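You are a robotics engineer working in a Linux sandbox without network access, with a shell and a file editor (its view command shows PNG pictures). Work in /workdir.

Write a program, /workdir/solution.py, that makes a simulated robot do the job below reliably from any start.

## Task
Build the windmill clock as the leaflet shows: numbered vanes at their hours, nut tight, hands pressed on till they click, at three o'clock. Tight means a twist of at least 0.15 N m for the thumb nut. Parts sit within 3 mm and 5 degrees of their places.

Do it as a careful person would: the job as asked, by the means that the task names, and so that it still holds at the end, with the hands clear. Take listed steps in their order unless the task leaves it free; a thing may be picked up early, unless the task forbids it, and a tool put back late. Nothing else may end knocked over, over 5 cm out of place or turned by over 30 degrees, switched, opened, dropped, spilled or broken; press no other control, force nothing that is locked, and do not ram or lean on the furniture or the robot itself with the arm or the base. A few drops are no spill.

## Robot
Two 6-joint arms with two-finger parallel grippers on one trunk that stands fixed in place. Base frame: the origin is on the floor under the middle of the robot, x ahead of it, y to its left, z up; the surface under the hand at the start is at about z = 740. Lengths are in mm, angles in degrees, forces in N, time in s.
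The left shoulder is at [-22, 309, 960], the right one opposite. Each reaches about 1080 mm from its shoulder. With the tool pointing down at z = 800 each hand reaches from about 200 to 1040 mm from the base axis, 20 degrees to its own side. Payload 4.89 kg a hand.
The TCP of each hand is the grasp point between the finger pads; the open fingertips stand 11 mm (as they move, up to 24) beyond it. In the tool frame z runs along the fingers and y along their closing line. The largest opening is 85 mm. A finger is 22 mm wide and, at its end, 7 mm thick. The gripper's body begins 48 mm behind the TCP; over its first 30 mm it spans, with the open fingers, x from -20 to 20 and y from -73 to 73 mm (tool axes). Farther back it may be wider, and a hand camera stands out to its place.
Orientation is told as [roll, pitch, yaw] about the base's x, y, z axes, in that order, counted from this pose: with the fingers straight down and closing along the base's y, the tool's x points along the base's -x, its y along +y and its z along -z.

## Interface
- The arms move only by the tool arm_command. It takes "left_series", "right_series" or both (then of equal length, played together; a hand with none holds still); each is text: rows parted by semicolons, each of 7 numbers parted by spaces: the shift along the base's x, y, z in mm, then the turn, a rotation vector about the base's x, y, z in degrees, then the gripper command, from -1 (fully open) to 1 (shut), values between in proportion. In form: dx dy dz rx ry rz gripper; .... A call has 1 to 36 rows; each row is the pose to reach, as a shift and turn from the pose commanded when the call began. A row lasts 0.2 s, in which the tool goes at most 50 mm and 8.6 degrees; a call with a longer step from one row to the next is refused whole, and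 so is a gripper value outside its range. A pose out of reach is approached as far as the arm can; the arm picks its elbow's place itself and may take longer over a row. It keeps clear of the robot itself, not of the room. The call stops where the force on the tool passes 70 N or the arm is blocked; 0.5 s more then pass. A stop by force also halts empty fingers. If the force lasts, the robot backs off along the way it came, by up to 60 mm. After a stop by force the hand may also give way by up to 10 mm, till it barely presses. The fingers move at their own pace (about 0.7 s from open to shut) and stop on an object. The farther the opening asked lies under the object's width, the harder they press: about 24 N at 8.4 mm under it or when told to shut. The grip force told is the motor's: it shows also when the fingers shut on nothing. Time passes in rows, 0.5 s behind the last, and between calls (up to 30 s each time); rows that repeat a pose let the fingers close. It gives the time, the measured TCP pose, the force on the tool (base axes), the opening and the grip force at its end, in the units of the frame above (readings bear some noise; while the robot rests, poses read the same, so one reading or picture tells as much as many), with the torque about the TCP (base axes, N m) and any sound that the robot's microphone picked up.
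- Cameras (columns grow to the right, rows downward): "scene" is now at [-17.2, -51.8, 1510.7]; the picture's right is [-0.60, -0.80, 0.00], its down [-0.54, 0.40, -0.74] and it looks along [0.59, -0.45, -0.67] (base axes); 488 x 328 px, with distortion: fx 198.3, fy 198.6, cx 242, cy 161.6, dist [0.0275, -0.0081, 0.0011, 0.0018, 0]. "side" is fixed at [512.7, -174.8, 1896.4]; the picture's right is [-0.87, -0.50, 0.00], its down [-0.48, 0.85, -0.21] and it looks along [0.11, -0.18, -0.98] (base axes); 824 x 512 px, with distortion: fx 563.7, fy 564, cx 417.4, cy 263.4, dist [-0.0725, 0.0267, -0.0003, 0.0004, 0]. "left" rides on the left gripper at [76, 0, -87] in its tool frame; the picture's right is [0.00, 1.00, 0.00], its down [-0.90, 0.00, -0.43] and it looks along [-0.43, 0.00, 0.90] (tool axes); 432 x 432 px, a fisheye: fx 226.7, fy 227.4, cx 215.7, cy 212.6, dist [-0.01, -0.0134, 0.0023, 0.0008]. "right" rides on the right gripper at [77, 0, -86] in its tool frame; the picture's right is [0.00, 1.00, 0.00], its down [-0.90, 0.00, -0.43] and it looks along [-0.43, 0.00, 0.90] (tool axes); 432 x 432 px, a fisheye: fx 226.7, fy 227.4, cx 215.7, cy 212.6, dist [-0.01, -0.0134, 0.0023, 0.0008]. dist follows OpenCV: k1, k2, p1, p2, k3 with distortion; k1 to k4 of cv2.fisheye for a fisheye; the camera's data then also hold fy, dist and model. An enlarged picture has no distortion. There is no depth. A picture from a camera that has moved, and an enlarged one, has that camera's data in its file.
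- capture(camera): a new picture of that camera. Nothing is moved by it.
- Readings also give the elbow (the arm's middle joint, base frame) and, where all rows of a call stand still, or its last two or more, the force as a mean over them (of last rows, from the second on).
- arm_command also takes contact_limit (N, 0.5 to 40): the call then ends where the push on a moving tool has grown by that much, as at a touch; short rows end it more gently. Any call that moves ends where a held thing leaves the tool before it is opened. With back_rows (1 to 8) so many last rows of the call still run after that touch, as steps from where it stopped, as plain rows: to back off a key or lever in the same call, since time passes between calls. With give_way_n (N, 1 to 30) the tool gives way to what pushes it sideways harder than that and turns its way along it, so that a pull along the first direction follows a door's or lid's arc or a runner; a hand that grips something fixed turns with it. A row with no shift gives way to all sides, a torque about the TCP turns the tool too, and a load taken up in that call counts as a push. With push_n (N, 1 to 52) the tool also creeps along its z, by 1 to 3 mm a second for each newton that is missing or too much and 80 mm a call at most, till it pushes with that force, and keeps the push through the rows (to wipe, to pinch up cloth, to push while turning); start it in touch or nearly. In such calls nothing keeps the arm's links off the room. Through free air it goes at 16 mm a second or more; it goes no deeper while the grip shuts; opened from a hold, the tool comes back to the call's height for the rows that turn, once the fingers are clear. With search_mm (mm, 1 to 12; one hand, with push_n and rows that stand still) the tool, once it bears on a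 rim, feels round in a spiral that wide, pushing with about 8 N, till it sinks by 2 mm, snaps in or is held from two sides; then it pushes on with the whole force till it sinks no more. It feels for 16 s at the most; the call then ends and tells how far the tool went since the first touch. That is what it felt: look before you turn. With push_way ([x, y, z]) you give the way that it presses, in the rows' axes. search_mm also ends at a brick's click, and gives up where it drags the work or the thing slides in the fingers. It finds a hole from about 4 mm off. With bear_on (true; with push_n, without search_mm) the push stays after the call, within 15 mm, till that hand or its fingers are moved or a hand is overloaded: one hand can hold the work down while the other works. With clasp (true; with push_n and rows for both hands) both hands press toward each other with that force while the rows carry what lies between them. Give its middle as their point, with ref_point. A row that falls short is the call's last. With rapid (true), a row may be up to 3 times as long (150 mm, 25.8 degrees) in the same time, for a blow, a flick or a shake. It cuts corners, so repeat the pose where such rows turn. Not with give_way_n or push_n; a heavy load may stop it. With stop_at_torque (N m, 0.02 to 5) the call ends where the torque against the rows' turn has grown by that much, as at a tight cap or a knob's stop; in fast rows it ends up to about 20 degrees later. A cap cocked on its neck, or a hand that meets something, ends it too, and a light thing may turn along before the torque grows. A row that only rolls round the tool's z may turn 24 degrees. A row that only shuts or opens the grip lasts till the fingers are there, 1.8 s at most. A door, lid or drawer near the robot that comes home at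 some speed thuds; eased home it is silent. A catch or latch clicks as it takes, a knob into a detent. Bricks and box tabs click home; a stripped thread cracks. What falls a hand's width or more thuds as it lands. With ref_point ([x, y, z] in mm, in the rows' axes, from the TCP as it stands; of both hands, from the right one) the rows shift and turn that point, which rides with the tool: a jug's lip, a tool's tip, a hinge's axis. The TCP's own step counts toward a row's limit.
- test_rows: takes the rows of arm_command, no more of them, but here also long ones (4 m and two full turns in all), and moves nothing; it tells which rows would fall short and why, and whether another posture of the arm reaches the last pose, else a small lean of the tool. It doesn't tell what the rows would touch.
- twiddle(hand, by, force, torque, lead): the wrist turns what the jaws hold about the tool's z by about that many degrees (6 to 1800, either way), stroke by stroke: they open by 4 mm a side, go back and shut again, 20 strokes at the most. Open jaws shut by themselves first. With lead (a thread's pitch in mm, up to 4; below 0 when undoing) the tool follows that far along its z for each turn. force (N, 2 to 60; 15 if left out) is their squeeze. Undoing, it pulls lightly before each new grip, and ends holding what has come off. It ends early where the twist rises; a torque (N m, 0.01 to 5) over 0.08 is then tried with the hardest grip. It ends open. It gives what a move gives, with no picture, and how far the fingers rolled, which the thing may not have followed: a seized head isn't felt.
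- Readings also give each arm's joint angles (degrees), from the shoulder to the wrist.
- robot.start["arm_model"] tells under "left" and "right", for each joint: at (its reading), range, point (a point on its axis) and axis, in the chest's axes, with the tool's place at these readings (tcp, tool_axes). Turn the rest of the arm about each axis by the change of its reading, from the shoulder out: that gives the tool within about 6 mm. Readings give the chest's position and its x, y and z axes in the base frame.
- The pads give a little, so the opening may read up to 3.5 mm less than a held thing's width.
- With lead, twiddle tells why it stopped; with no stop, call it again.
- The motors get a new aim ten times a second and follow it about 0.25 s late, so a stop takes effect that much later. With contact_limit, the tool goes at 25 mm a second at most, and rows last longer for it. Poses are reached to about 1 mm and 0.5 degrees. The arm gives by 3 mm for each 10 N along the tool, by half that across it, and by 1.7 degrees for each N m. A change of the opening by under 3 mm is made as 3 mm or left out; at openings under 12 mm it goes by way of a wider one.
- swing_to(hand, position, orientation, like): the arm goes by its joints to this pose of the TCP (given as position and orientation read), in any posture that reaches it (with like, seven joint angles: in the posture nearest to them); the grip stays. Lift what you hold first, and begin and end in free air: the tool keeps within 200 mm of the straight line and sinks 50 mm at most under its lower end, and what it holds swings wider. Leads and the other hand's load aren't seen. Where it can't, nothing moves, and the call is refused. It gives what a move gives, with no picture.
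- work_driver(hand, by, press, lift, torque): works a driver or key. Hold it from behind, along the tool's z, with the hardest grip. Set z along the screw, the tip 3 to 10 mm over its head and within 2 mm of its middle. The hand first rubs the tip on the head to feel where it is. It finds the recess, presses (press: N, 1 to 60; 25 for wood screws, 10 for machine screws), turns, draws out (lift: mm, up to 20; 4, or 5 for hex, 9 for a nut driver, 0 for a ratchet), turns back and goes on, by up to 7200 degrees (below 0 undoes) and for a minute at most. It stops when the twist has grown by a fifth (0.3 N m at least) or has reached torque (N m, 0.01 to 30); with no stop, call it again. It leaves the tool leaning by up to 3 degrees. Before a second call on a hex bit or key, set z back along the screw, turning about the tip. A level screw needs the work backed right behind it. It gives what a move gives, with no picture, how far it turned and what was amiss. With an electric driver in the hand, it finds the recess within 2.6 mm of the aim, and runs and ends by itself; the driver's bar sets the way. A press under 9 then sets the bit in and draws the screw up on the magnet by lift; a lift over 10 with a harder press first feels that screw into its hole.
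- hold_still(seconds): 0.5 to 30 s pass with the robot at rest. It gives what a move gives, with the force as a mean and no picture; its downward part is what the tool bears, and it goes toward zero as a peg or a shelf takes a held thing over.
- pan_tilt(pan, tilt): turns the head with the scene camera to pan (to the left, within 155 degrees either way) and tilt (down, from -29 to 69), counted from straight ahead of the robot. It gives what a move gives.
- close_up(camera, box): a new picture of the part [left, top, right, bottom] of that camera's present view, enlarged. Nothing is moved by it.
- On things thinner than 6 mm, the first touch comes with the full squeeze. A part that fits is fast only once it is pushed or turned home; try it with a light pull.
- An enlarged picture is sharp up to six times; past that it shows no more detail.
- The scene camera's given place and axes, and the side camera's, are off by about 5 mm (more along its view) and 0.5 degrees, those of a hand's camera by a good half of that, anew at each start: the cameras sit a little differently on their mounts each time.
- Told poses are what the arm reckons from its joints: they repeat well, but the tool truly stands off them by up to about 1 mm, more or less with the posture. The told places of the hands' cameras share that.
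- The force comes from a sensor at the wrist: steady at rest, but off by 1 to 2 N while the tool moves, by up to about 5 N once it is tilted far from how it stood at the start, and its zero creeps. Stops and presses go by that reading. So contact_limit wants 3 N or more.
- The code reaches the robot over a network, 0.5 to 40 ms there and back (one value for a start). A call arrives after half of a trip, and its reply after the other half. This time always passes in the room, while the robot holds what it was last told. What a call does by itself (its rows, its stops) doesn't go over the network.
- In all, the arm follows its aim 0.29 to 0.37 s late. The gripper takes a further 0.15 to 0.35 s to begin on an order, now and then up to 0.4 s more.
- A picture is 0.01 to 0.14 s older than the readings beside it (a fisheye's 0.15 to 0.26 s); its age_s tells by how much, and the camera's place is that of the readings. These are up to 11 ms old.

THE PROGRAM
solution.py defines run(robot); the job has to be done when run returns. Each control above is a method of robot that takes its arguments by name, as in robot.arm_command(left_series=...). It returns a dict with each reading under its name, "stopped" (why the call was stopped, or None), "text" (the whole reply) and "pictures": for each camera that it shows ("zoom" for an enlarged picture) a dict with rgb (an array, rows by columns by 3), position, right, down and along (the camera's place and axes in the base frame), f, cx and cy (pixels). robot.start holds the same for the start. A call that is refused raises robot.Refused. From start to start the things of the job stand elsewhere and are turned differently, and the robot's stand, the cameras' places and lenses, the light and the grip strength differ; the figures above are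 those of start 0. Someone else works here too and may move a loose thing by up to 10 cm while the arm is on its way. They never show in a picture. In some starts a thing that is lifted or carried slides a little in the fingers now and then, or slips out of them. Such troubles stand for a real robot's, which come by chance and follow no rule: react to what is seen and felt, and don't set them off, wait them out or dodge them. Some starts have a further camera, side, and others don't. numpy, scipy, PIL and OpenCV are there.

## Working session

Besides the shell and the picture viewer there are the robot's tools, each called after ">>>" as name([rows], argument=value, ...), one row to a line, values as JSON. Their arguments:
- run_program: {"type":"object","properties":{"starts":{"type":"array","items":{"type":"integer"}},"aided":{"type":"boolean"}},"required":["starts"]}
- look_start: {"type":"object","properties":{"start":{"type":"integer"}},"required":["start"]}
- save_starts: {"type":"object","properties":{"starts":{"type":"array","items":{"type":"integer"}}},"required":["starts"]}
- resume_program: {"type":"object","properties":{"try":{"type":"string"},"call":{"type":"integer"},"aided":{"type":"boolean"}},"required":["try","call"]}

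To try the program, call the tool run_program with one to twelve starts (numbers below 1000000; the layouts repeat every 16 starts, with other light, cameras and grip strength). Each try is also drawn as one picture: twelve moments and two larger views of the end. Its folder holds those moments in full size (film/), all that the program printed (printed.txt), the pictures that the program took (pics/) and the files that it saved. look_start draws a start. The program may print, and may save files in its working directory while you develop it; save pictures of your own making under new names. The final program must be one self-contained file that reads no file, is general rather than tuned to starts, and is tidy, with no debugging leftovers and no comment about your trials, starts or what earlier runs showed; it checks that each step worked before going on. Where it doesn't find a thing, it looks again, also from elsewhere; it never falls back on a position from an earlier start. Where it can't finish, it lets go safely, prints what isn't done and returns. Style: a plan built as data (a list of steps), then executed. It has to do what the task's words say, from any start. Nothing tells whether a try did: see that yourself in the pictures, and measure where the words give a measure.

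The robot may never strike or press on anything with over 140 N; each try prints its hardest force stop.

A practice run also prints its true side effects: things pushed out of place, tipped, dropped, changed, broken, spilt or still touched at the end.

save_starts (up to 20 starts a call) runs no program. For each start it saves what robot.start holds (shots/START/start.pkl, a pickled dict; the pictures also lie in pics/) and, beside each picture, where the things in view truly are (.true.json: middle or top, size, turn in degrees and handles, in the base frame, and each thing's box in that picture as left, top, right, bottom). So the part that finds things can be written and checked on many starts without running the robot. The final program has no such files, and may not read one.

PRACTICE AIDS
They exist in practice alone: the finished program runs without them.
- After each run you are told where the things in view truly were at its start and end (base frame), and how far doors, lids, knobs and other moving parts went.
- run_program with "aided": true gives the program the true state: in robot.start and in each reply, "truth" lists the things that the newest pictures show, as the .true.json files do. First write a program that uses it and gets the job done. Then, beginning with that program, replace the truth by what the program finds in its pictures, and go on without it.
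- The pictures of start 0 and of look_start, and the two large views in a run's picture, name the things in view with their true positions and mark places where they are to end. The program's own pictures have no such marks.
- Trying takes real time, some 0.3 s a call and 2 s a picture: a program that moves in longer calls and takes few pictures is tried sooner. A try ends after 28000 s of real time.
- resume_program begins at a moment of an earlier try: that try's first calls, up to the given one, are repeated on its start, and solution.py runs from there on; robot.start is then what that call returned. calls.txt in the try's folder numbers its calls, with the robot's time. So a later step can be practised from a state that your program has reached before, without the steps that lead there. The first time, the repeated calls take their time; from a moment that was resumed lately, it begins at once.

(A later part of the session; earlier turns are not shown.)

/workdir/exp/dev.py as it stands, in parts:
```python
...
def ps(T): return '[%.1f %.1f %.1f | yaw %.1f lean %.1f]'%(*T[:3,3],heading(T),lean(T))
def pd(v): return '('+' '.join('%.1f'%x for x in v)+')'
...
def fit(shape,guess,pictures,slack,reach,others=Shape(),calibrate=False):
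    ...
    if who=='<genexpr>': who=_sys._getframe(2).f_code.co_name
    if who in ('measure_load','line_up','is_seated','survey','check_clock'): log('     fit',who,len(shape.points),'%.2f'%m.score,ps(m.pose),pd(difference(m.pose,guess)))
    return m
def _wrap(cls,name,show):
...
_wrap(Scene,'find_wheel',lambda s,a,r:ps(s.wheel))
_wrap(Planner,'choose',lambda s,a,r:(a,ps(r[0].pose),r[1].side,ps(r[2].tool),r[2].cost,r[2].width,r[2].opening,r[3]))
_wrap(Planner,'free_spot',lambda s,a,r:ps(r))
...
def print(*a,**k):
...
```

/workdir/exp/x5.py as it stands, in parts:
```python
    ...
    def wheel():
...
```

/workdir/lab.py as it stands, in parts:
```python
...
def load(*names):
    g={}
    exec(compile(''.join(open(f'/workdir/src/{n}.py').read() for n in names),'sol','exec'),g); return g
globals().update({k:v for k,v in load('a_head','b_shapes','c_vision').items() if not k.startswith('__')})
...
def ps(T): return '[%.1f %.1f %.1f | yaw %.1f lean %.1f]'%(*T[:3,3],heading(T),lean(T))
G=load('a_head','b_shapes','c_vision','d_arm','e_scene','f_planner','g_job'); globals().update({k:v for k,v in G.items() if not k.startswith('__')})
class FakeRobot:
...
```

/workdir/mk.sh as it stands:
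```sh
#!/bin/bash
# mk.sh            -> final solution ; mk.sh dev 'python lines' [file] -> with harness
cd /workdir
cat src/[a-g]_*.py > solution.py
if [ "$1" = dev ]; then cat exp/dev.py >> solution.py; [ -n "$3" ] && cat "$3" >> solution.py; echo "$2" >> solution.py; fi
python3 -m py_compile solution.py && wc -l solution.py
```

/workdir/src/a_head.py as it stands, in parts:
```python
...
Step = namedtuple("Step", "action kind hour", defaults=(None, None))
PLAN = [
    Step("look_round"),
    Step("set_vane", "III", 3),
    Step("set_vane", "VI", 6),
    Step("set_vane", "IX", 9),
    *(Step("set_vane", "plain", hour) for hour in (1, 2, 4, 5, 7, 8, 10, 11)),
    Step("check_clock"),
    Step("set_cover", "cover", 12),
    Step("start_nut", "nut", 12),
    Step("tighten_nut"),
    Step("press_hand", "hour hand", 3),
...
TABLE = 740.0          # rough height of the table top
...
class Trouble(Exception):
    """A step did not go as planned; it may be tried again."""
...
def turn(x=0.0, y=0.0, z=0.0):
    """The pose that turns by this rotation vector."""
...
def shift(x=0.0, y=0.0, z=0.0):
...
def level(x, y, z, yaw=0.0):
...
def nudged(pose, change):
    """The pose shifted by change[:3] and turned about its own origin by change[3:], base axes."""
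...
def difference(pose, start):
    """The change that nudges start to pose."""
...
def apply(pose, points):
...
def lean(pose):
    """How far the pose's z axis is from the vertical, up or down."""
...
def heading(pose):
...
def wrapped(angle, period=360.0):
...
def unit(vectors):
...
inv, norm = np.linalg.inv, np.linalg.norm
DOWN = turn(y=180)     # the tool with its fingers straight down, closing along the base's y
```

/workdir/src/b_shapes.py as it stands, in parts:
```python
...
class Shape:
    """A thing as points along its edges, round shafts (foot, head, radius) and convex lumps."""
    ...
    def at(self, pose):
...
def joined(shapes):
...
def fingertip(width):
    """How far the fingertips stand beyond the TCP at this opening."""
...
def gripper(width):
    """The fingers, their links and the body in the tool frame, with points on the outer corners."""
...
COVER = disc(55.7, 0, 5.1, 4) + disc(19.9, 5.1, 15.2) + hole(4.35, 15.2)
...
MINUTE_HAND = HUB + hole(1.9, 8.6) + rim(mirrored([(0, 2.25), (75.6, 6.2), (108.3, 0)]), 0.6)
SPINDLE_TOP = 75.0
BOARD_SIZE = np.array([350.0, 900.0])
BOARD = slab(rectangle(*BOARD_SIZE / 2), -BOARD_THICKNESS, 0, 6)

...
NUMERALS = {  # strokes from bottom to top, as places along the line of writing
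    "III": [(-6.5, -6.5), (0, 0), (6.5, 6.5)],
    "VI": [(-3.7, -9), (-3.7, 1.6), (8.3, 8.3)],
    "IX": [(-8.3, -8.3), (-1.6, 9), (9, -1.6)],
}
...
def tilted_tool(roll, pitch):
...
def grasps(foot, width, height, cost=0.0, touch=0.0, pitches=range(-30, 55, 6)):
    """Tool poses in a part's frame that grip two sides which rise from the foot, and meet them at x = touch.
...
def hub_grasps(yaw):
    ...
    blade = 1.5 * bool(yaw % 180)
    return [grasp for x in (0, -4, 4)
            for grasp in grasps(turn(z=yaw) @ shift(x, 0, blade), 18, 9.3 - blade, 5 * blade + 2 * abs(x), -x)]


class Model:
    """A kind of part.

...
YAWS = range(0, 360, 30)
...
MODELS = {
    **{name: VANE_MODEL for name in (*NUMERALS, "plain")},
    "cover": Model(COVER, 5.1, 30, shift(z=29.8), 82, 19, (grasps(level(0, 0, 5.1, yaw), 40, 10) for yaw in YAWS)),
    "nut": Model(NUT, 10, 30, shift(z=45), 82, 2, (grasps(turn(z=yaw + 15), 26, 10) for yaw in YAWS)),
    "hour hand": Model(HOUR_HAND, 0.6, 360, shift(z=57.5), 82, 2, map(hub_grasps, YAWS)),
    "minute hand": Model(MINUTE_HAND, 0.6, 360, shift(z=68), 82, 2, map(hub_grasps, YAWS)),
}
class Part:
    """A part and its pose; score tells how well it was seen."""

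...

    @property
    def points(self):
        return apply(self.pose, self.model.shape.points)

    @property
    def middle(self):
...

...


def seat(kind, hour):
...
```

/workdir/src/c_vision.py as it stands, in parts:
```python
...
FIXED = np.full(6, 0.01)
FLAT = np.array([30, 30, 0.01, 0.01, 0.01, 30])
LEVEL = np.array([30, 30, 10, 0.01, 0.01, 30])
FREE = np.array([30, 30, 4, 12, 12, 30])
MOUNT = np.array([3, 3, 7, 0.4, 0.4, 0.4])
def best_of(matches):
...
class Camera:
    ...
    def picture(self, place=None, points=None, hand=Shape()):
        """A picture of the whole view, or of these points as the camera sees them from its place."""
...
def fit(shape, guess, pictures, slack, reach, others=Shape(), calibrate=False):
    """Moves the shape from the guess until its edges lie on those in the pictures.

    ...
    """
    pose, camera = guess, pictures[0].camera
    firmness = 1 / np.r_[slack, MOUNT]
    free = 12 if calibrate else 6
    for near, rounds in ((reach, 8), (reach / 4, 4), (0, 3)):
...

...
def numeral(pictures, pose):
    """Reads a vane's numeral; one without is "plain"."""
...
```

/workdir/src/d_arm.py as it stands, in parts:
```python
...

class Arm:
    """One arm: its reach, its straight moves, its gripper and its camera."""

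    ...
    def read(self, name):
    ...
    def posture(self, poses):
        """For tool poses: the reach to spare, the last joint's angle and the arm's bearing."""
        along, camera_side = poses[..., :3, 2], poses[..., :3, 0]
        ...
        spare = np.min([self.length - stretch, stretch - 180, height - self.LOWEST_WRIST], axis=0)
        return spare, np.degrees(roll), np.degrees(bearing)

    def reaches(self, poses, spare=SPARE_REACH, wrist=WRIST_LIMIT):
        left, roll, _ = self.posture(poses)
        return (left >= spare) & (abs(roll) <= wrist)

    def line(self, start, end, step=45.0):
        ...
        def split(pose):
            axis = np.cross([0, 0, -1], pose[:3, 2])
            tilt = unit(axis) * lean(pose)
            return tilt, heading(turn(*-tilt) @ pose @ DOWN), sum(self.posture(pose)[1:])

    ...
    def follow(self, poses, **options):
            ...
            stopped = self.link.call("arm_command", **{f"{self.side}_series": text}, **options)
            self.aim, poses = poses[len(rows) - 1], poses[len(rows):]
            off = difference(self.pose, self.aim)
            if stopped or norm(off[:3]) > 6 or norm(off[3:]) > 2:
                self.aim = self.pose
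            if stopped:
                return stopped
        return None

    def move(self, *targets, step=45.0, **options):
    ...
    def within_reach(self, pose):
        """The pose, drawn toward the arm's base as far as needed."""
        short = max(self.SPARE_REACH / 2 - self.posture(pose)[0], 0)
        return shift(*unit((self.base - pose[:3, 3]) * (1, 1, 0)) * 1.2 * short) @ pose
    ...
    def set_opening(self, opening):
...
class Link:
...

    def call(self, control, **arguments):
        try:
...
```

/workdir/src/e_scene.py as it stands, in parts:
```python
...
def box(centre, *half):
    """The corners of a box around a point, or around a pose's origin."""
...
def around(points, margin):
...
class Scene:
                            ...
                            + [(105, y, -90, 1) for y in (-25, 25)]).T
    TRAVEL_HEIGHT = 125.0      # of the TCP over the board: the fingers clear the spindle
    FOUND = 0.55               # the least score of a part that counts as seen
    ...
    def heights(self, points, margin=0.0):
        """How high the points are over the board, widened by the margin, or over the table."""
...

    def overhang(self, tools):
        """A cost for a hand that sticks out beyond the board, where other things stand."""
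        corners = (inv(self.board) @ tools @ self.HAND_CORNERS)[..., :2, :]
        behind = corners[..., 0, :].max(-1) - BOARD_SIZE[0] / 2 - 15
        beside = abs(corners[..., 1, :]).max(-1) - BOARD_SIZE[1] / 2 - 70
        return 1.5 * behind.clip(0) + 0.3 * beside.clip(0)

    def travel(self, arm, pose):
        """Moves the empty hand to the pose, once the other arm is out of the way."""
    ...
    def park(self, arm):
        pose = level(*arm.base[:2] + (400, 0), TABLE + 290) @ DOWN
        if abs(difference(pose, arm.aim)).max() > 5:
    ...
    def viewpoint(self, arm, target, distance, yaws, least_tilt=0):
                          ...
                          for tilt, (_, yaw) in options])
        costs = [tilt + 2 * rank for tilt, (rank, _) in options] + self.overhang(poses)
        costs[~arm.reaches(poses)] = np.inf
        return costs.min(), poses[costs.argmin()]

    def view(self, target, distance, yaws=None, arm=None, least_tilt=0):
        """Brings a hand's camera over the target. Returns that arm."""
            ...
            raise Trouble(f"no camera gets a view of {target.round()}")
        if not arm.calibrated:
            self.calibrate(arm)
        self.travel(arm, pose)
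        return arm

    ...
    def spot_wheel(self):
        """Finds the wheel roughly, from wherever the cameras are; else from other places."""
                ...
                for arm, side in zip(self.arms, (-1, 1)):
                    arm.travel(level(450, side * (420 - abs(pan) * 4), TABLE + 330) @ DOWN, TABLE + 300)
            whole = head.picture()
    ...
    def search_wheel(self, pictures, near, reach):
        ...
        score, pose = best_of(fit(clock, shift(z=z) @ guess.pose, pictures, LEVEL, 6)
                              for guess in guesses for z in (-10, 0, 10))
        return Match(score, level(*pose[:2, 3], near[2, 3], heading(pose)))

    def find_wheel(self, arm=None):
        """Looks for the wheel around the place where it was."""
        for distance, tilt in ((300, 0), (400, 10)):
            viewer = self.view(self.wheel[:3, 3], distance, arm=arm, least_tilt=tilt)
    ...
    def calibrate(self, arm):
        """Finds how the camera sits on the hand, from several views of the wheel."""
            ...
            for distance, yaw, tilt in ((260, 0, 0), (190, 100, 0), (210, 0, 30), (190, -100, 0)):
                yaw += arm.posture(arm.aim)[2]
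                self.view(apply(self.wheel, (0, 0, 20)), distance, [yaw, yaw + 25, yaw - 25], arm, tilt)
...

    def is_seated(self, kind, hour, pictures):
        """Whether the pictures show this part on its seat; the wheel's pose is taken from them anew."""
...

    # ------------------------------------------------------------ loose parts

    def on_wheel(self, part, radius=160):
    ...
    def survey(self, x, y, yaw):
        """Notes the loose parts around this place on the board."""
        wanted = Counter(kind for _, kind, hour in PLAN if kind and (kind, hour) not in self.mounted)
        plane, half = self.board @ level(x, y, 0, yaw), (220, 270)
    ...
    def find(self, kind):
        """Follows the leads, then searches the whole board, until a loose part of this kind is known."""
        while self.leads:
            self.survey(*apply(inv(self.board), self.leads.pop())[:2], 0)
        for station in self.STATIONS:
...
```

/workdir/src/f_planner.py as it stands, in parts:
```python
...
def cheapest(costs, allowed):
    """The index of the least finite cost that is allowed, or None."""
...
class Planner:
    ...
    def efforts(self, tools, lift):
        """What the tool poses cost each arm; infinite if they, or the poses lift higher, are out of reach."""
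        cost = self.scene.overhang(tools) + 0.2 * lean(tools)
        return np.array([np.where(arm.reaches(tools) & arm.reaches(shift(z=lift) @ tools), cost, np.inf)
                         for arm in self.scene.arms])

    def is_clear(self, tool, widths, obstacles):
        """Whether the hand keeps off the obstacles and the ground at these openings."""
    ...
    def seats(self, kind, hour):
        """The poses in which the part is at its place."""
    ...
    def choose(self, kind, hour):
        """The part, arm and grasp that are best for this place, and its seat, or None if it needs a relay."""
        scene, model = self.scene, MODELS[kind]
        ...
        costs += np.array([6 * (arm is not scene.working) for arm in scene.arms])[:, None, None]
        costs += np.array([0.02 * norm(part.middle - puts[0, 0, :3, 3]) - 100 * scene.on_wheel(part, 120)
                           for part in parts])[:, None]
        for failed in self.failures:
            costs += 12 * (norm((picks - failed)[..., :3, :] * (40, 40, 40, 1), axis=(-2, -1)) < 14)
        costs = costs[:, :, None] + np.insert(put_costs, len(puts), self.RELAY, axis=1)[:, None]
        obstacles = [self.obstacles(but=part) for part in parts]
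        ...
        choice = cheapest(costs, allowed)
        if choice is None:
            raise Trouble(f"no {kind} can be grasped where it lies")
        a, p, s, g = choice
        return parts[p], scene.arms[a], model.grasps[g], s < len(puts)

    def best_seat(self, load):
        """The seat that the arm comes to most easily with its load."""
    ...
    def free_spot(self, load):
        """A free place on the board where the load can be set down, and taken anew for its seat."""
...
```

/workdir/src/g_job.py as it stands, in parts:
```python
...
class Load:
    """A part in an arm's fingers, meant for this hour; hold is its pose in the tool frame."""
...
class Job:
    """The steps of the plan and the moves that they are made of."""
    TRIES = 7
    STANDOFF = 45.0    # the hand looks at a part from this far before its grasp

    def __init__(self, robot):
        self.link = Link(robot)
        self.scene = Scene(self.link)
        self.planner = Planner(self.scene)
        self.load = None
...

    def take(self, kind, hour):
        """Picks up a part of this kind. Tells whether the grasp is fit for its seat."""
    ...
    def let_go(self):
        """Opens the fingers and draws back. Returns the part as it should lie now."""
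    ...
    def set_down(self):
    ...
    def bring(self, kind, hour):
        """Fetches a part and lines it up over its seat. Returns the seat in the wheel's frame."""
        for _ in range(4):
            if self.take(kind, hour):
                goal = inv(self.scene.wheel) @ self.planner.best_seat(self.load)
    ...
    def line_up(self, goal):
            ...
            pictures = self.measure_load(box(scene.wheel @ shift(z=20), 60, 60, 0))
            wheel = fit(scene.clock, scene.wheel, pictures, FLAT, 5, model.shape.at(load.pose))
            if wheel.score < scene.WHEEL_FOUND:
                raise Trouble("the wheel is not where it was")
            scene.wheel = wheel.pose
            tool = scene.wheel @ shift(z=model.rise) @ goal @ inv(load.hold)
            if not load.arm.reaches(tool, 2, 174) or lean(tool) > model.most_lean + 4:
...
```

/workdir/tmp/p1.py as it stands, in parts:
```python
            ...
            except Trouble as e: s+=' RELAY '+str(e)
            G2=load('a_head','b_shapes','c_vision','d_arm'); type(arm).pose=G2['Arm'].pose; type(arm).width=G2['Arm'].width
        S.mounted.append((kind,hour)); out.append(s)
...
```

```bash
cd /workdir && cp -r src tmp/src_bak1 && python3 - <<'EOF'
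import re
def sub(f,a,b,n=1):
    s=open(f).read(); assert s.count(a)>=1,(f,a); open(f,'w').write(s.replace(a,b) if n==0 else s.replace(a,b,n))
A,B,C,D,E,F,G=['src/'+n+'.py' for n in ('a_head','b_shapes','c_vision','d_arm','e_scene','f_planner','g_job')]
# ---- arm
sub(D,'''class Arm:
    """One arm''','''Posture = namedtuple("Posture", "spare roll bearing forearm")


class Arm:
    """One arm''')
sub(D,'''"""For tool poses: the reach to spare, the last joint's angle and the arm's bearing."""''','''"""For tool poses: the reach to spare, the hand's roll, the arm's bearing and the forearm's end."""''')
sub(D,"return spare, np.degrees(roll), np.degrees(bearing)","return Posture(spare, np.degrees(roll), np.degrees(bearing), knuckle + self.base)")
sub(D,'''        left, roll, _ = self.posture(poses)
        return (left >= spare) & (abs(roll) <= wrist)''','''        posture = self.posture(poses)
        return (posture.spare >= spare) & (abs(posture.roll) <= wrist)''')
sub(D,'''            tilt = unit(axis) * lean(pose)
            return tilt, heading(turn(*-tilt) @ pose @ DOWN), sum(self.posture(pose)[1:])''','''            tilt, posture = unit(axis) * lean(pose), self.posture(pose)
            return tilt, heading(turn(*-tilt) @ pose @ DOWN), posture.roll + posture.bearing''')
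sub(D,'''            self.aim, poses = poses[len(rows) - 1], poses[len(rows):]
            off = difference(self.pose, self.aim)
            if stopped or norm(off[:3]) > 6 or norm(off[3:]) > 2:
                self.aim = self.pose
            if stopped:
                return stopped
        return None
''','''            done, poses = poses[:len(rows)], poses[len(rows):]
            if stopped:
                way = [nudged(start, s * difference(end, start))
                       for start, end in zip([self.aim] + done, done) for s in np.linspace(0, 1, 17)]
                nearest = min(way, key=lambda pose: norm(difference(pose, self.pose)))
                self.aim = nearest if "row's line" in stopped else self.pose
                return stopped
            off = difference(self.pose, done[-1])
            fell_short = norm(off[:3]) > 6 + 0.7 * norm(self.read("wrist_force")) or norm(off[3:]) > 3
            self.aim = self.pose if fell_short else done[-1]
        return None
''')
sub(D,"self.posture(pose)[0], 0)","self.posture(pose).spare, 0)")
# ---- scene
sub(E,'''    TRAVEL_HEIGHT = 125.0''','''    BEYOND = 150.0             # no part of an arm goes farther beyond the board's ends: a wall may be there
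    FOREARM = 53.0             # half of its thickness
    TRAVEL_HEIGHT = 125.0''')
sub(E,'''    def overhang(self, tools):
        """A cost for a hand that sticks out beyond the board, where other things stand."""
        corners = (inv(self.board) @ tools @ self.HAND_CORNERS)[..., :2, :]
        behind = corners[..., 0, :].max(-1) - BOARD_SIZE[0] / 2 - 15
        beside = abs(corners[..., 1, :]).max(-1) - BOARD_SIZE[1] / 2 - 70
        return 1.5 * behind.clip(0) + 0.3 * beside.clip(0)
''','''    def strain(self, arm, tools):
        """What tool poses cost: more where the hand sticks out over the board's edges, infinite out of bounds."""
        corners = (inv(self.board) @ tools @ self.HAND_CORNERS)[..., :2, :]
        behind = corners[..., 0, :].max(-1) - BOARD_SIZE[0] / 2
        beside = abs(corners[..., 1, :]).max(-1) - BOARD_SIZE[1] / 2
        forearm = abs(apply(inv(self.board), arm.posture(tools).forearm)[..., 1]) + self.FOREARM - BOARD_SIZE[1] / 2
        allowed = arm.reaches(tools) & (np.maximum(beside, forearm) < self.BEYOND)
        return np.where(allowed, 1.5 * (behind - 15).clip(0) + 0.3 * (beside - 70).clip(0), np.inf)
''')
sub(E,"pose = level(*arm.base[:2] + (400, 0), TABLE + 290) @ DOWN","pose = level(*arm.base[:2] * (1, 0.85) + (380, 0), TABLE + 290) @ DOWN")
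sub(E,'''options] + self.overhang(poses)
        costs[~arm.reaches(poses)] = np.inf
''','''options] + self.strain(arm, poses)
''')
sub(E,"side * (420 - abs(pan) * 4)","side * (350 - abs(pan) * 3)")
sub(E,"yaw += arm.posture(arm.aim)[2]","yaw += arm.posture(arm.aim).bearing")
sub(E,'''                              for guess in guesses for z in (-10, 0, 10))
''','''                              for guess in guesses for z in (-10, 0, 10))
        hours = round(wrapped(heading(near) - heading(pose)) / 30)
        unturned = fit(clock, pose @ turn(z=30 * hours), pictures, LEVEL, 3)
        if unturned.score > score - 0.06:      # a full wheel looks much the same at every hour
            score, pose = unturned
''')
a=open(E).read(); i=a.index("    def is_seated"); j=a.index("    # ------------------------------------------------------------ loose parts")
a=a[:i]+'''    def track_wheel(self, pictures, others=Shape()):
        """Takes the wheel's pose anew from pictures in which it is about where it was."""
        match = fit(self.clock, self.wheel, pictures, FLAT, 5, others)
        if match.score < self.WHEEL_FOUND:
            raise Trouble("the wheel is not where it was")
        self.wheel = match.pose

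    def is_seated(self, kind, hour, pictures, rise=0.0):
        """Whether the pictures show this part on its seat, or by rise above it."""
        model, place = MODELS[kind], shift(z=rise) @ self.wheel @ seat(kind, hour)
        above = joined(MODELS[other].shape.at(self.wheel @ seat(other, at)) for other, at in self.mounted
                       if MODELS[other].seat[2, 3] > model.seat[2, 3])
        guesses = [place @ turn(z=yaw) for yaw in ((0,) if model.symmetry == 360 else (-10, 0, 10))]
        flat, free = (best_of(fit(model.shape, guess, pictures, slack, 3, above) for guess in guesses)
                      for slack in (FLAT, FREE))
        seen = free if free.score > flat.score + 0.06 else flat
        off = abs(difference(seen.pose, place))
        return seen.score > 0.45 and (off < (2, 2, 2, 2.5, 2.5, 3 if model.symmetry == 360 else 99)).all()

'''+a[j:]
open(E,'w').write(a)
sub(E,"self.survey(*apply(inv(self.board), self.leads.pop())[:2], 0)","self.survey(*apply(inv(self.board), self.leads.pop())[:2].clip(-350, 350) * (0.3, 1), 0)")
# ---- planner
sub(F,'''        cost = self.scene.overhang(tools) + 0.2 * lean(tools)
        return np.array([np.where(arm.reaches(tools) & arm.reaches(shift(z=lift) @ tools), cost, np.inf)
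                         for arm in self.scene.arms])''','''        return np.array([np.where(arm.reaches(shift(z=lift) @ tools), self.scene.strain(arm, tools), np.inf)
                         for arm in self.scene.arms]) + 0.2 * lean(tools)''')
sub(F,"scene.on_wheel(part, 120)","scene.on_wheel(part)")
# ---- shapes
sub(B,'''for grasp in grasps(turn(z=yaw) @ shift(x, 0, blade), 18, 9.3 - blade, 5 * blade + 2 * abs(x), -x)]''','''for grasp in grasps(turn(z=yaw) @ shift(x, 0, blade), 18, 9.3 - blade, 5 * blade + 2 * abs(x), -x)]


def nut_grasps(yaw):
    return [grasp for x in (0, -5, 5) for grasp in grasps(turn(z=yaw + 15) @ shift(x), 26, 10, 2 * abs(x), -x)]''')
sub(B,"for x in (0, -4, 4)\n","for x in (0, -4, 4, -7, 7)\n")
sub(B,'''82, 2, (grasps(turn(z=yaw + 15), 26, 10) for yaw in YAWS))''','''82, 13, map(nut_grasps, YAWS))''')
sub(B,"shift(z=57.5), 82, 2,","shift(z=57.4), 82, 13,")
sub(B,"shift(z=68), 82, 2,","shift(z=68), 82, 13,")
# ---- job
sub(G,'''            wheel = fit(scene.clock, scene.wheel, pictures, FLAT, 5, model.shape.at(load.pose))
            if wheel.score < scene.WHEEL_FOUND:
                raise Trouble("the wheel is not where it was")
            scene.wheel = wheel.pose
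''','''            scene.track_wheel(pictures, model.shape.at(load.pose))
''')
EOF
sed -n '/def release/,/going through/p' src/g_job.py
```

```text
    def release(self):
        """Lets go of the load and notes it as mounted if it is seen on its seat."""
        scene, arm, hour = self.scene, self.load.arm, self.load.hour
        part = self.let_go()
        pictures = [arm.picture(np.vstack([around(part.points, 10), box(scene.wheel @ shift(z=20), 60, 60, 0)]))]
        if not scene.is_seated(part.kind, hour, pictures):
            scene.loose.append(part)
            raise Trouble(f"the {part.kind} does not sit on its place")
        scene.mounted.append((part.kind, hour))

    # ------------------------------------------------------------ the steps

    def look_round(self, *_):
        self.scene.spot_wheel()
        for station in self.scene.STATIONS[:2]:
            self.scene.survey(*station)

    def check_clock(self, *_):
        pass

    def set_vane(self, kind, hour):
        self.settle(self.bring(kind, hour), 6.0)
        self.release()

    def set_cover(self, kind, hour):
        self.settle(self.bring(kind, hour), 12.0)
        self.release()

    def start_nut(self, kind, hour):
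        self.bring(kind, hour)
        raise SystemExit

    # ------------------------------------------------------------ going through the plan
```

```bash
cd /workdir && cat > tmp/ed.py <<'EOF'
def sub(f,a,b,n=1):
    s=open(f).read(); assert s.count(a)>=1,(f,a); open(f,'w').write(s.replace(a,b) if n==0 else s.replace(a,b,n))
def between(f,a,b,new):
    s=open(f).read(); i=s.index(a); j=s.index(b,i); open(f,'w').write(s[:i]+new+s[j:])
A,B,C,D,E,F,G=['/workdir/src/'+n+'.py' for n in ('a_head','b_shapes','c_vision','d_arm','e_scene','f_planner','g_job')]
EOF
python3 - <<'EOF'
exec(open('/workdir/tmp/ed.py').read())
sub(A,'''    Step("look_round"),
''','''    Step("look_round"),
    Step("draw_frame_near"),
''')
sub(A,'''    Step("check_clock"),
    Step("set_cover"''','''    Step("check_vanes"),
    Step("set_cover"''')
sub(A,'Step("tighten_nut"),','Step("tighten_nut", "nut", 12),')
sub(C,'''    firmness = 1 / np.r_[slack, MOUNT]
''','''    firmness = 1 / np.r_[slack[:5], FIXED[5] if shape is COVER else slack[5], MOUNT]     # the cover is round
''')
sub(E,'''wanted = Counter(kind for _, kind, hour in PLAN if kind and (kind, hour) not in self.mounted)''',
'''wanted = Counter(kind for kind, _ in {step[1:] for step in PLAN if step.kind} - set(self.mounted))''')
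sub(E,'''    # ------------------------------------------------------------ loose parts
''','''    def amiss(self):
        """The mounted parts that none of several views shows on their seats."""
        doubtful = self.mounted[1:]
        for yaw in (0, 120, -120):
            if doubtful:
                yaws = heading(self.wheel) + yaw + np.array([0, 30, -30, 60, -60])
                arm = self.view(apply(self.wheel, (0, 0, 30)), 250, yaws)
                self.track_wheel([arm.picture(box(self.wheel @ shift(z=25), 150, 150, 0))])
                doubtful = [place for place in doubtful if not self.confirms(arm, *place)]
        return doubtful

    def confirms(self, arm, kind, hour):
        part = Part(kind, self.wheel @ seat(kind, hour))
        pictures = [arm.picture(around(part.points, 10))]
        return self.is_seated(kind, hour, pictures) and (kind not in NUMERALS or numeral(pictures, part.pose) == kind)

    # ------------------------------------------------------------ loose parts
''')
sub(F,'''        """The part, arm and grasp that are best for this place, and its seat, or None if it needs a relay."""''',
'''        """The part, arm and grasp that are best for this place, and whether they do without a relay."""''')
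sub(F,'''        if choice is None:
            raise Trouble(f"no {kind} can be grasped where it lies")
        a, p, s, g = choice
''','''        if choice is None:
            return parts[0], None, None, False
        a, p, s, g = choice
''')
sub(F,'''    def best_seat(self, load):''','''    def raking(self, part):
        """An arm, a pose for its shut fingers behind the part, and a stroke that draws it toward the wheel."""
        scene, options, fingers = self.scene, [], gripper(0).points
        homeward = unit((scene.wheel[:3, 3] - part.middle)[:2])
        for yaw, pitch in itertools.product(range(0, 360, 15), range(-42, 43, 6)):
            for sign in (1, -1):
                frame = level(*part.middle, yaw)
                outline = apply(inv(frame), part.points)
                back = (-sign * outline[abs(outline[:, 1]) < 14, 0]).max() + 17 + 0.2 * abs(pitch)
                tool = frame @ shift(-sign * back) @ tilted_tool(0, pitch) @ shift(z=-fingertip(0))
                way = sign * frame[:3, 0]
                options.append((shift(z=1.5 - scene.heights(apply(tool, fingers), 2).min()) @ tool, 70 * way,
                                60 * (1 - way[:2] @ homeward)))
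        tools, strokes, costs = map(np.array, zip(*options))
        costs = costs + self.efforts(tools, self.LIFT) + self.penalties(tools)
        costs += self.efforts(np.array([shift(*stroke) @ tool for tool, stroke in zip(tools, strokes)]), self.LIFT)
        obstacles = self.obstacles()
        choice = cheapest(costs, lambda _, k: self.is_clear(tools[k], [0], obstacles))
        if choice is None:
            raise Trouble(f"the {part.kind} lies out of reach")
        return scene.arms[choice[0]], tools[choice[1]], strokes[choice[1]]

    def rim_grasp(self, arm):
        """A tool pose with the wheel's rim between the fingers, on the side toward this arm."""
        wheel = self.scene.wheel
        toward = np.degrees(np.arctan2(*apply(inv(wheel), arm.base)[1::-1]))
        tools = np.array([wheel @ turn(z=toward + aside) @ level(109.7, 0, 6 + fingertip(16), yaw) @ DOWN
                          for aside in (0, 15, -15, 30, -30) for yaw in (90, -90)])
        costs = self.efforts(tools, self.LIFT)[self.scene.arms.index(arm)] + np.arange(len(tools))
        obstacles = self.obstacles()
        choice = cheapest(costs, lambda k: self.is_clear(tools[k], [34], obstacles))
        if choice is None:
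            raise Trouble("the wheel's rim cannot be grasped")
        return tools[choice]

    def best_seat(self, load):''')
sub(F,'''        for failed in self.failures:
            costs += 12 * (norm((picks - failed)[..., :3, :] * (40, 40, 40, 1), axis=(-2, -1)) < 14)
''','''        costs += self.penalties(picks)
''')
sub(F,'''    def is_clear(self''','''    def penalties(self, tools):
        """A cost for poses much like those that have been tried in vain."""
        return sum(12 * (norm((tools - failed)[..., :3, :] * (40, 40, 40, 1), axis=(-2, -1)) < 14)
                   for failed in self.failures)

    def is_clear(self''')
sub(G,'''            if not arm.calibrated:
                self.scene.calibrate(arm)
            arm.opening = grasp.opening
''','''            if grasp is None:
                self.rake(part)
                continue
            if not arm.calibrated:
                self.scene.calibrate(arm)
            arm.opening = grasp.opening
''')
sub(G,'''    def take(self, kind, hour):''','''    def rake(self, part):
        """Draws a part that cannot be grasped where it lies toward the wheel, with shut fingers."""
        arm, tool, stroke = self.planner.raking(part)
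        arm.opening = 0
        self.scene.travel(arm, shift(z=25) @ tool)
        self.planner.failures.append(tool)
        if not arm.move(tool, step=4, contact_limit=5):
            arm.move(shift(*stroke) @ tool, step=5, contact_limit=8)
        arm.move(shift(*-0.05 * stroke) @ arm.aim, shift(z=30) @ arm.aim)
        self.scene.loose.remove(part)
        self.scene.leads.append(part.middle)

    def take(self, kind, hour):''')
sub(G,'''        for _ in range(4):
            if self.take(kind, hour):''','''        for other in [part.kind for part in self.scene.loose if part.kind != kind and self.scene.on_wheel(part)]:
            self.take(other, 12)
            self.set_down()
        for _ in range(4):
            if self.take(kind, hour):''')
between(G,"    def release(self):","    # ------------------------------------------------------------ going through",'''    def look_at_seat(self, arm, part):
        """Returns a picture of the part on the wheel, and takes the wheel's pose from it."""
        scene = self.scene
        pictures = [arm.picture(np.vstack([around(part.points, 10), box(scene.wheel @ shift(z=20), 70, 70, 0)]))]
        scene.track_wheel(pictures, part.model.shape.at(part.pose))
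        return pictures

    def release(self, rise=0.0):
        """Lets go of the load, which counts as loose until it is seen on its seat, or by rise above it."""
        scene, arm, hour = self.scene, self.load.arm, self.load.hour
        part = self.let_go()
        scene.loose.append(part)
        if not scene.is_seated(part.kind, hour, self.look_at_seat(arm, part), rise):
            raise Trouble(f"the {part.kind} does not sit on its place")
        scene.loose.remove(part)

    # ------------------------------------------------------------ turning and pressing

    def wring(self, arm, grip, twist):
        """Grips the nut, bears down so that the frame cannot turn along, twists and opens again."""
        arm.move(grip)
        arm.set_opening(0)
        try:
            if abs(arm.width - 26.5) > 3:
                raise Trouble("the fingers did not get hold of the nut")
            arm.move(shift(z=-self.BEARING) @ grip, step=2.5)
            return twist(arm)
        finally:
            arm.move(shift(z=self.BEARING) @ arm.aim)
            arm.set_opening(38)

    def run_down(self, arm):
        """Turns the nut as far as the wrist goes. Tells whether it met its seat."""
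        return arm.move(shift(z=-THREAD_PITCH * 300 / 360) @ arm.aim @ turn(z=300), stop_at_torque=0.15)

    def nip_up(self, arm):
        """Turns the nut by degrees until it is well tight. Returns the twist that it has borne."""
        zero, twists = arm.read("torque")[2], [0, 0]
        while twists[-2] < 2 * self.TIGHT - 0.04 and len(twists) < 18:
            arm.move(arm.aim @ turn(z=3))
            twists = sorted(twists + [arm.read("torque")[2] - zero])
        return twists[-2]

    def push_home(self, arm, floor):
        """Pushes straight down until a click is heard, as long as the TCP stays over the floor."""
        self.link.heard, start = "", arm.aim
        for depth in np.arange(2, 24, 2):
            arm.move(shift(z=-depth) @ start)
            if self.link.clicked or arm.read("wrist_force")[2] > self.FIRM_PUSH or arm.pose[2, 3] < floor:
                break
        arm.move(shift(z=arm.pose[2, 3] - start[2, 3]) @ start)
        return self.link.clicked

    # ------------------------------------------------------------ the steps

    def look_round(self, *_):
        self.scene.spot_wheel()
        for station in self.scene.STATIONS[:2]:
            self.scene.survey(*station)

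    def draw_frame_near(self, *_):
        """Draws the frame a little nearer by its rim, if an upright hand does not reach over the spindle."""
        scene = self.scene

        def shortfall(arm):
            return arm.SPARE_REACH + 2 - arm.posture(scene.wheel @ shift(z=110) @ DOWN).spare

        scene.find("nut")
        nut = next(part for part in scene.loose if part.kind == "nut")
        arm = min(scene.arms, key=lambda arm: (max(shortfall(arm), self.MOST_DRAW), norm(nut.middle - arm.base)))
        if shortfall(arm) > 0:
            tool, arm.opening = self.planner.rim_grasp(arm), 34
            draw = shift(*(shortfall(arm) + 2) * unit((arm.base - scene.wheel[:3, 3]) * (1, 1, 0)))
            scene.travel(arm, shift(z=35) @ tool)
            if not arm.move(tool, step=5, contact_limit=7):
                arm.set_opening(0)
                arm.move(draw @ tool, step=4)
                arm.set_opening(34)
            arm.move(shift(z=35) @ arm.aim)
            scene.find_wheel()
            if shortfall(arm) > 2:
                raise Trouble("the frame did not come along")

    def set_vane(self, kind, hour):
        self.settle(self.bring(kind, hour), 6.0)
        self.release()
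        self.scene.mounted.append((kind, hour))

    def check_vanes(self, *_):
        """Looks the vanes over; one that has left its seat is set again in the next attempt."""
        scene = self.scene
        for action, kind, hour in PLAN:
            if action == "set_vane" and (kind, hour) not in scene.mounted:
                self.set_vane(kind, hour)
        amiss = scene.amiss()
        if amiss:
            scene.mounted = [place for place in scene.mounted if place not in amiss]
            scene.leads.append(scene.wheel[:3, 3])
            raise Trouble(f"not on their seats: {amiss}")

    def set_cover(self, kind, hour):
        self.settle(self.bring(kind, hour), 12.0)
        self.release()
        self.scene.mounted.append((kind, hour))

    def start_nut(self, kind, hour):
        self.settle(self.bring(kind, hour), THREAD_LENGTH + 3)
        self.release(THREAD_LENGTH)

    def tighten_nut(self, kind, hour):
        scene = self.scene
        nut = Part(kind, scene.wheel @ seat(kind, hour))
        grip = nut.pose @ shift(z=2.8 + fingertip(26)) @ DOWN
        arm = max(scene.arms, key=lambda arm: (min(arm.posture(grip).spare, arm.SPARE_REACH), arm is scene.working))
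        grip, arm.opening = grip @ turn(z=arm.posture(grip).roll - 155), 38
        scene.travel(arm, shift(z=30) @ grip)
        twist = 0.0
        for _ in range(12):
            if twist < self.TIGHT + 0.04 and self.wring(arm, grip, self.run_down):
                twist = self.wring(arm, grip, self.nip_up)
        arm.move(arm.within_reach(shift(z=35) @ arm.aim))
        if twist < self.TIGHT + 0.04 or not scene.is_seated(kind, hour, self.look_at_seat(arm, nut)):
            raise Trouble("the nut is not tight on the cover")
        scene.mounted.append((kind, hour))
        print(f"The nut is tight: it bore {twist:.2f} N m.")

    def press_hand(self, kind, hour):
        goal = self.bring(kind, hour)
        self.settle(goal, 3.0)
        arm = self.load.arm
        clicked = self.push_home(arm, arm.pose[2, 3] - 3)
        self.let_go()
        self.scene.mounted.append((kind, hour))

    def check_clock(self, *_):
        amiss = self.scene.amiss()
        if amiss:
            raise Trouble(f"not on their seats: {amiss}")

''')
sub(G,'''    STANDOFF = 45.0    # the hand looks at a part from this far before its grasp
''','''    STANDOFF = 45.0    # the hand looks at a part from this far before its grasp
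    MOST_DRAW = 40.0   # the frame is drawn no farther than this, unless neither arm reaches it then
    BEARING = 4.5      # aiming this much too low makes the arm press with about 9 N
    TIGHT = 0.15       # N m
    FIRM_PUSH = 32.0   # N
''')
sub(B,"SPINDLE_TOP = 75.0\n","SPINDLE_TOP = 75.0\nTHREAD_LENGTH, THREAD_PITCH = 7.7, 1.25       # the nut's way down the spindle, and for each turn\n")
sub(D,'''    def call(self, control''','''    @property
    def clicked(self):
        return "snap" in self.heard or "click" in self.heard

    def call(self, control''')
EOF
sed -i "s/_wrap(Planner,'choose',lambda s,a,r:(a,/_wrap(Planner,'choose',lambda s,a,r:r[2] and (a,/; s/('measure_load','line_up','is_seated','survey','check_clock')/('measure_load','track_wheel','is_seated','survey')/" exp/dev.py
cat >> exp/dev.py <<'EOF'
_wrap(Planner,'raking',lambda s,a,r:(r[0].side,ps(r[1]),pd(r[2])))
_wrap(Scene,'amiss',lambda s,a,r:r)
_wrap(Job,'nip_up',lambda s,a,r:r)
EOF
cat > tmp/p1.py <<'EOF'
from lab import *
L=pickle.load(open('tmp/layouts.pkl','rb'))
RP,RW=Arm.pose,Arm.width
def plan(n,parts,wheel,board,only=None):
    J=Job(FakeRobot(n)); S=J.scene; S.wheel,S.board=wheel,board; S.loose=[Part(k,p) for k,p in parts]
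    out=[]; t0=time.time()
    for step,kind,hour in [s for s in PLAN if s.kind and s.action!='tighten_nut']:
        if step=='set_vane' and hour==3:
            sh=lambda arm: arm.SPARE_REACH+2-arm.posture(S.wheel@shift(z=110)@DOWN).spare
            arm=S.arms[0]
            if sh(arm)>0:
                out.append('draw %.0f %s'%(sh(arm),ps(inv(S.wheel)@J.planner.rim_grasp(arm)))); S.wheel=shift(*(sh(arm)+2)*unit((arm.base-S.wheel[:3,3])*(1,1,0)))@S.wheel
        part,arm,g,direct=J.planner.choose(kind,hour)
        if g is None:
            try: a,t,s=J.planner.raking(part); out.append(f'{kind}{hour}:RAKE {a.side} {ps(t)} {s.round()}')
            except Trouble as e: out.append(f'{kind}{hour}:NONE')
            S.loose.remove(part); continue
        S.working=arm; S.loose.remove(part)
        s=f'{kind[:3]}{hour}:{arm.side[0]} x{(g.tool@shift(z=fingertip(g.width)))[0,3]:.0f} p{lean(g.tool):.0f} c{g.cost:.0f}'
        if not direct:
            Arm.pose=property(lambda s:s._p); Arm.width=property(lambda s:s._w)
            arm._p=part.pose@g.tool; arm._w=g.width
            t1=time.time()
            try:
                spot=J.planner.free_spot(Load(arm,kind,hour,inv(g.tool)))
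                S.loose.append(Part(kind,spot)); part,arm,g,direct=J.planner.choose(kind,hour); S.loose.remove(part)
                s+=f' RELAY{ps(inv(board)@spot)} {time.time()-t1:.1f}s {arm.side[0]} p{lean(g.tool):.0f} {direct}'
            except Trouble as e: s+=' RELAY '+str(e)
            Arm.pose,Arm.width=RP,RW
        S.mounted.append((kind,hour)); out.append(s)
    print(n,ps(wheel),'%.1fs'%(time.time()-t0),' | '.join(out))
for n in L: plan(n,*L[n])
EOF
./mk.sh && python3 < tmp/p1.py
```

```text
1547 solution.py
1 [834.6 -14.3 748.7 | yaw 0.4 lean 0.0] 10.0s III3:l x-21 p6 c11 | VI6:r x15 p0 c0 | IX9:l x15 p0 c0 | pla1:r x24 p12 c6 | pla2:r x15 p0 c0 | pla4:l x15 p0 c0 | pla5:l x15 p0 c0 | pla7:l x15 p0 c0 | pla8:l x15 p0 c0 | pla10:l x24 p0 c2 | pla11:l x24 p6 c4 RELAY[60.0 400.0 0.0 | yaw 180.0 lean 0.0] 3.2s l p0 False | cov12:r x0 p0 c0 | nut12:r x0 p30 c9 RELAY[-60.0 -420.0 0.0 | yaw 60.0 lean 0.0] 6.4s r p0 True | hou3:r x0 p0 c0 | min12:r x0 p0 c0
10 [650.2 -459.6 749.9 | yaw -45.7 lean 0.0] 14.9s III3:r x15 p0 c0 | VI6:r x15 p0 c0 | IX9:r x15 p0 c0 | pla1:r x15 p0 c0 | pla2:r x15 p0 c0 | pla4:r x15 p0 c0 | pla5:r x15 p0 c0 | pla7:r x15 p0 c0 | pla8:r x15 p0 c0 | pla10:r x15 p24 c7 | pla11:r x-39 p12 c17 RELAY[-19.9 400.0 0.0 | yaw 0.0 lean 0.0] 3.3s r p0 True | cov12:r x0 p0 c0 | nut12:r x0 p30 c9 RELAY[-100.0 -420.0 0.0 | yaw 30.0 lean 0.0] 11.3s r p0 True | hou3:r x0 p0 c0 | min12:r x0 p0 c0
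2 [785.2 35.2 749.4 | yaw 0.1 lean 0.0] 3.5s III3:l x15 p0 c0 | VI6:l x24 p0 c2 | IX9:l x15 p0 c0 | pla1:l x15 p6 c2 | pla2:l x15 p6 c2 | pla4:l x15 p0 c0 | pla5:l x15 p0 c0 | pla7:l x15 p0 c0 | pla8:l x15 p0 c0 | pla10:r x24 p12 c6 | pla11:l x-12 p22 c53 RELAY[100.0 380.0 0.0 | yaw -120.0 lean 0.0] 3.2s l p0 True | cov12:r x0 p0 c0 | nut12:r x0 p6 c2 | hou3:r x0 p0 c0 | min12:r x-0 p12 c19
5 [834.3 34.2 749.4 | yaw -0.0 lean 0.0] 0.5s III3:l x15 p6 c2 | VI6:r x15 p0 c0 | IX9:l x15 p0 c0 | pla1:r x15 p36 c19 | pla2:r x15 p0 c0 | pla4:r x15 p0 c0 | pla5:l x15 p0 c0 | pla7:l x15 p0 c0 | pla8:l x15 p0 c0 | pla10:l x15 p0 c0 | pla11:l x24 p12 c6 | cov12:r x0 p0 c0 | nut12:r x0 p0 c0 | hou3:r x0 p0 c0 | min12:r x0 p12 c11
6 [835.3 -14.5 749.9 | yaw -0.2 lean 0.0] 0.4s III3:l x-12 p6 c38 | VI6:r x15 p0 c0 | IX9:l x15 p0 c0 | pla1:r x24 p12 c6 | pla2:r x15 p0 c0 | pla4:l x15 p0 c0 | pla5:l x15 p0 c0 | pla7:l x15 p0 c0 | pla8:l x15 p0 c0 | pla10:l x15 p18 c5 | plain11:RAKE left [1017.3 471.7 767.4 | yaw 45.0 lean 42.0] [-49. -49.   0.] | cov12:r x0 p0 c0 | nut12:r x0 p0 c0 | hou3:r x0 p0 c0 | min12:r x-0 p12 c25
7 [835.9 -15.0 748.7 | yaw -0.1 lean 0.0] 2.9s III3:l x-12 p6 c38 | VI6:r x15 p0 c0 | IX9:l x15 p0 c0 | pla1:r x24 p12 c6 | pla2:r x15 p0 c0 | pla4:l x15 p0 c0 | pla5:l x15 p0 c0 | pla7:l x15 p0 c0 | pla8:l x15 p0 c0 | pla10:l x15 p0 c0 | pla11:l x15 p18 c5 RELAY[-100.1 400.0 0.0 | yaw 180.0 lean 0.0] 2.6s l p36 True | cov12:r x0 p18 c5 | nut12:r x0 p12 c4 | hou3:r x0 p0 c0 | min12:r x0 p0 c0
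9 [834.6 35.1 749.6 | yaw 0.1 lean 0.0] 3.5s III3:l x15 p6 c2 | VI6:r x15 p0 c0 | IX9:l x15 p0 c0 | pla1:r x15 p36 c19 | pla2:r x15 p0 c0 | pla4:r x15 p0 c0 | pla5:l x15 p0 c0 | pla7:l x15 p0 c0 | pla8:l x15 p0 c0 | pla10:l x15 p0 c0 | pla11:l x15 p6 c2 RELAY[-100.0 400.0 0.0 | yaw 180.0 lean 0.0] 3.0s l p6 True | cov12:r x0 p6 c2 | nut12:r x0 p0 c0 | hou3:r x0 p0 c0 | min12:r x0 p6 c2
0 [651.0 -460.8 749.8 | yaw -45.4 lean 0.0] 3.7s III3:r x15 p0 c0 | VI6:r x15 p0 c0 | IX9:r x-39 p6 c15 | pla1:r x15 p0 c0 | pla2:r x15 p0 c0 | pla4:r x15 p0 c0 | pla5:r x15 p0 c0 | pla7:r x15 p0 c0 | pla8:r x15 p6 c2 | pla10:r x15 p6 c2 | pla11:r x-12 p40 c69 RELAY[20.0 380.0 0.0 | yaw 30.0 lean 0.0] 3.4s r p0 True | cov12:r x0 p0 c0 | nut12:r x0 p0 c0 | hou3:r x0 p0 c0 | min12:r x0 p0 c0
13 [884.6 35.1 749.6 | yaw 0.1 lean 0.0] 2.8s draw 38 [-96.1 -52.9 30.0 | yaw 118.8 lean 0.0] | III3:l x-21 p8 c42 | VI6:r x15 p0 c0 | IX9:l x15 p0 c0 | pla1:r x15 p36 c19 | pla2:r x15 p0 c0 | pla4:r x15 p0 c0 | pla5:l x15 p0 c0 | pla7:l x15 p6 c2 | pla8:l x15 p6 c2 | pla10:l x15 p6 c2 | pla11:l x15 p12 c4 RELAY[-100.0 400.0 0.0 | yaw -0.0 lean 0.0] 2.4s l p0 False | cov12:r x0 p12 c4 | nut12:r x0 p0 c0 | hou3:r x0 p0 c0 | min12:r x0 p6 c2
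14 [884.6 -14.9 749.6 | yaw 0.1 lean 0.0] 5.0s draw 15 [-98.5 -48.3 30.0 | yaw 116.1 lean 0.0] | III3:l x15 p0 c0 RELAY[-100.0 140.0 0.0 | yaw 180.0 lean 0.0] 0.2s r p0 True | VI6:r x15 p0 c0 | IX9:l x15 p0 c0 | pla1:r x15 p36 c19 | pla2:r x15 p6 c2 | pla4:r x15 p0 c0 | pla5:l x15 p0 c0 | pla7:l x15 p6 c2 | pla8:l x15 p6 c2 | pla10:l x6 p0 c2 RELAY[-60.0 220.0 0.0 | yaw 60.0 lean 0.0] 2.1s r p36 True | pla11:l x15 p12 c4 RELAY[-120.0 280.0 0.0 | yaw 60.0 lean 0.0] 2.3s l p36 True | cov12:r x0 p12 c4 | nut12:r x0 p0 c0 | hou3:r x0 p0 c0 | min12:r x0 p6 c2
```

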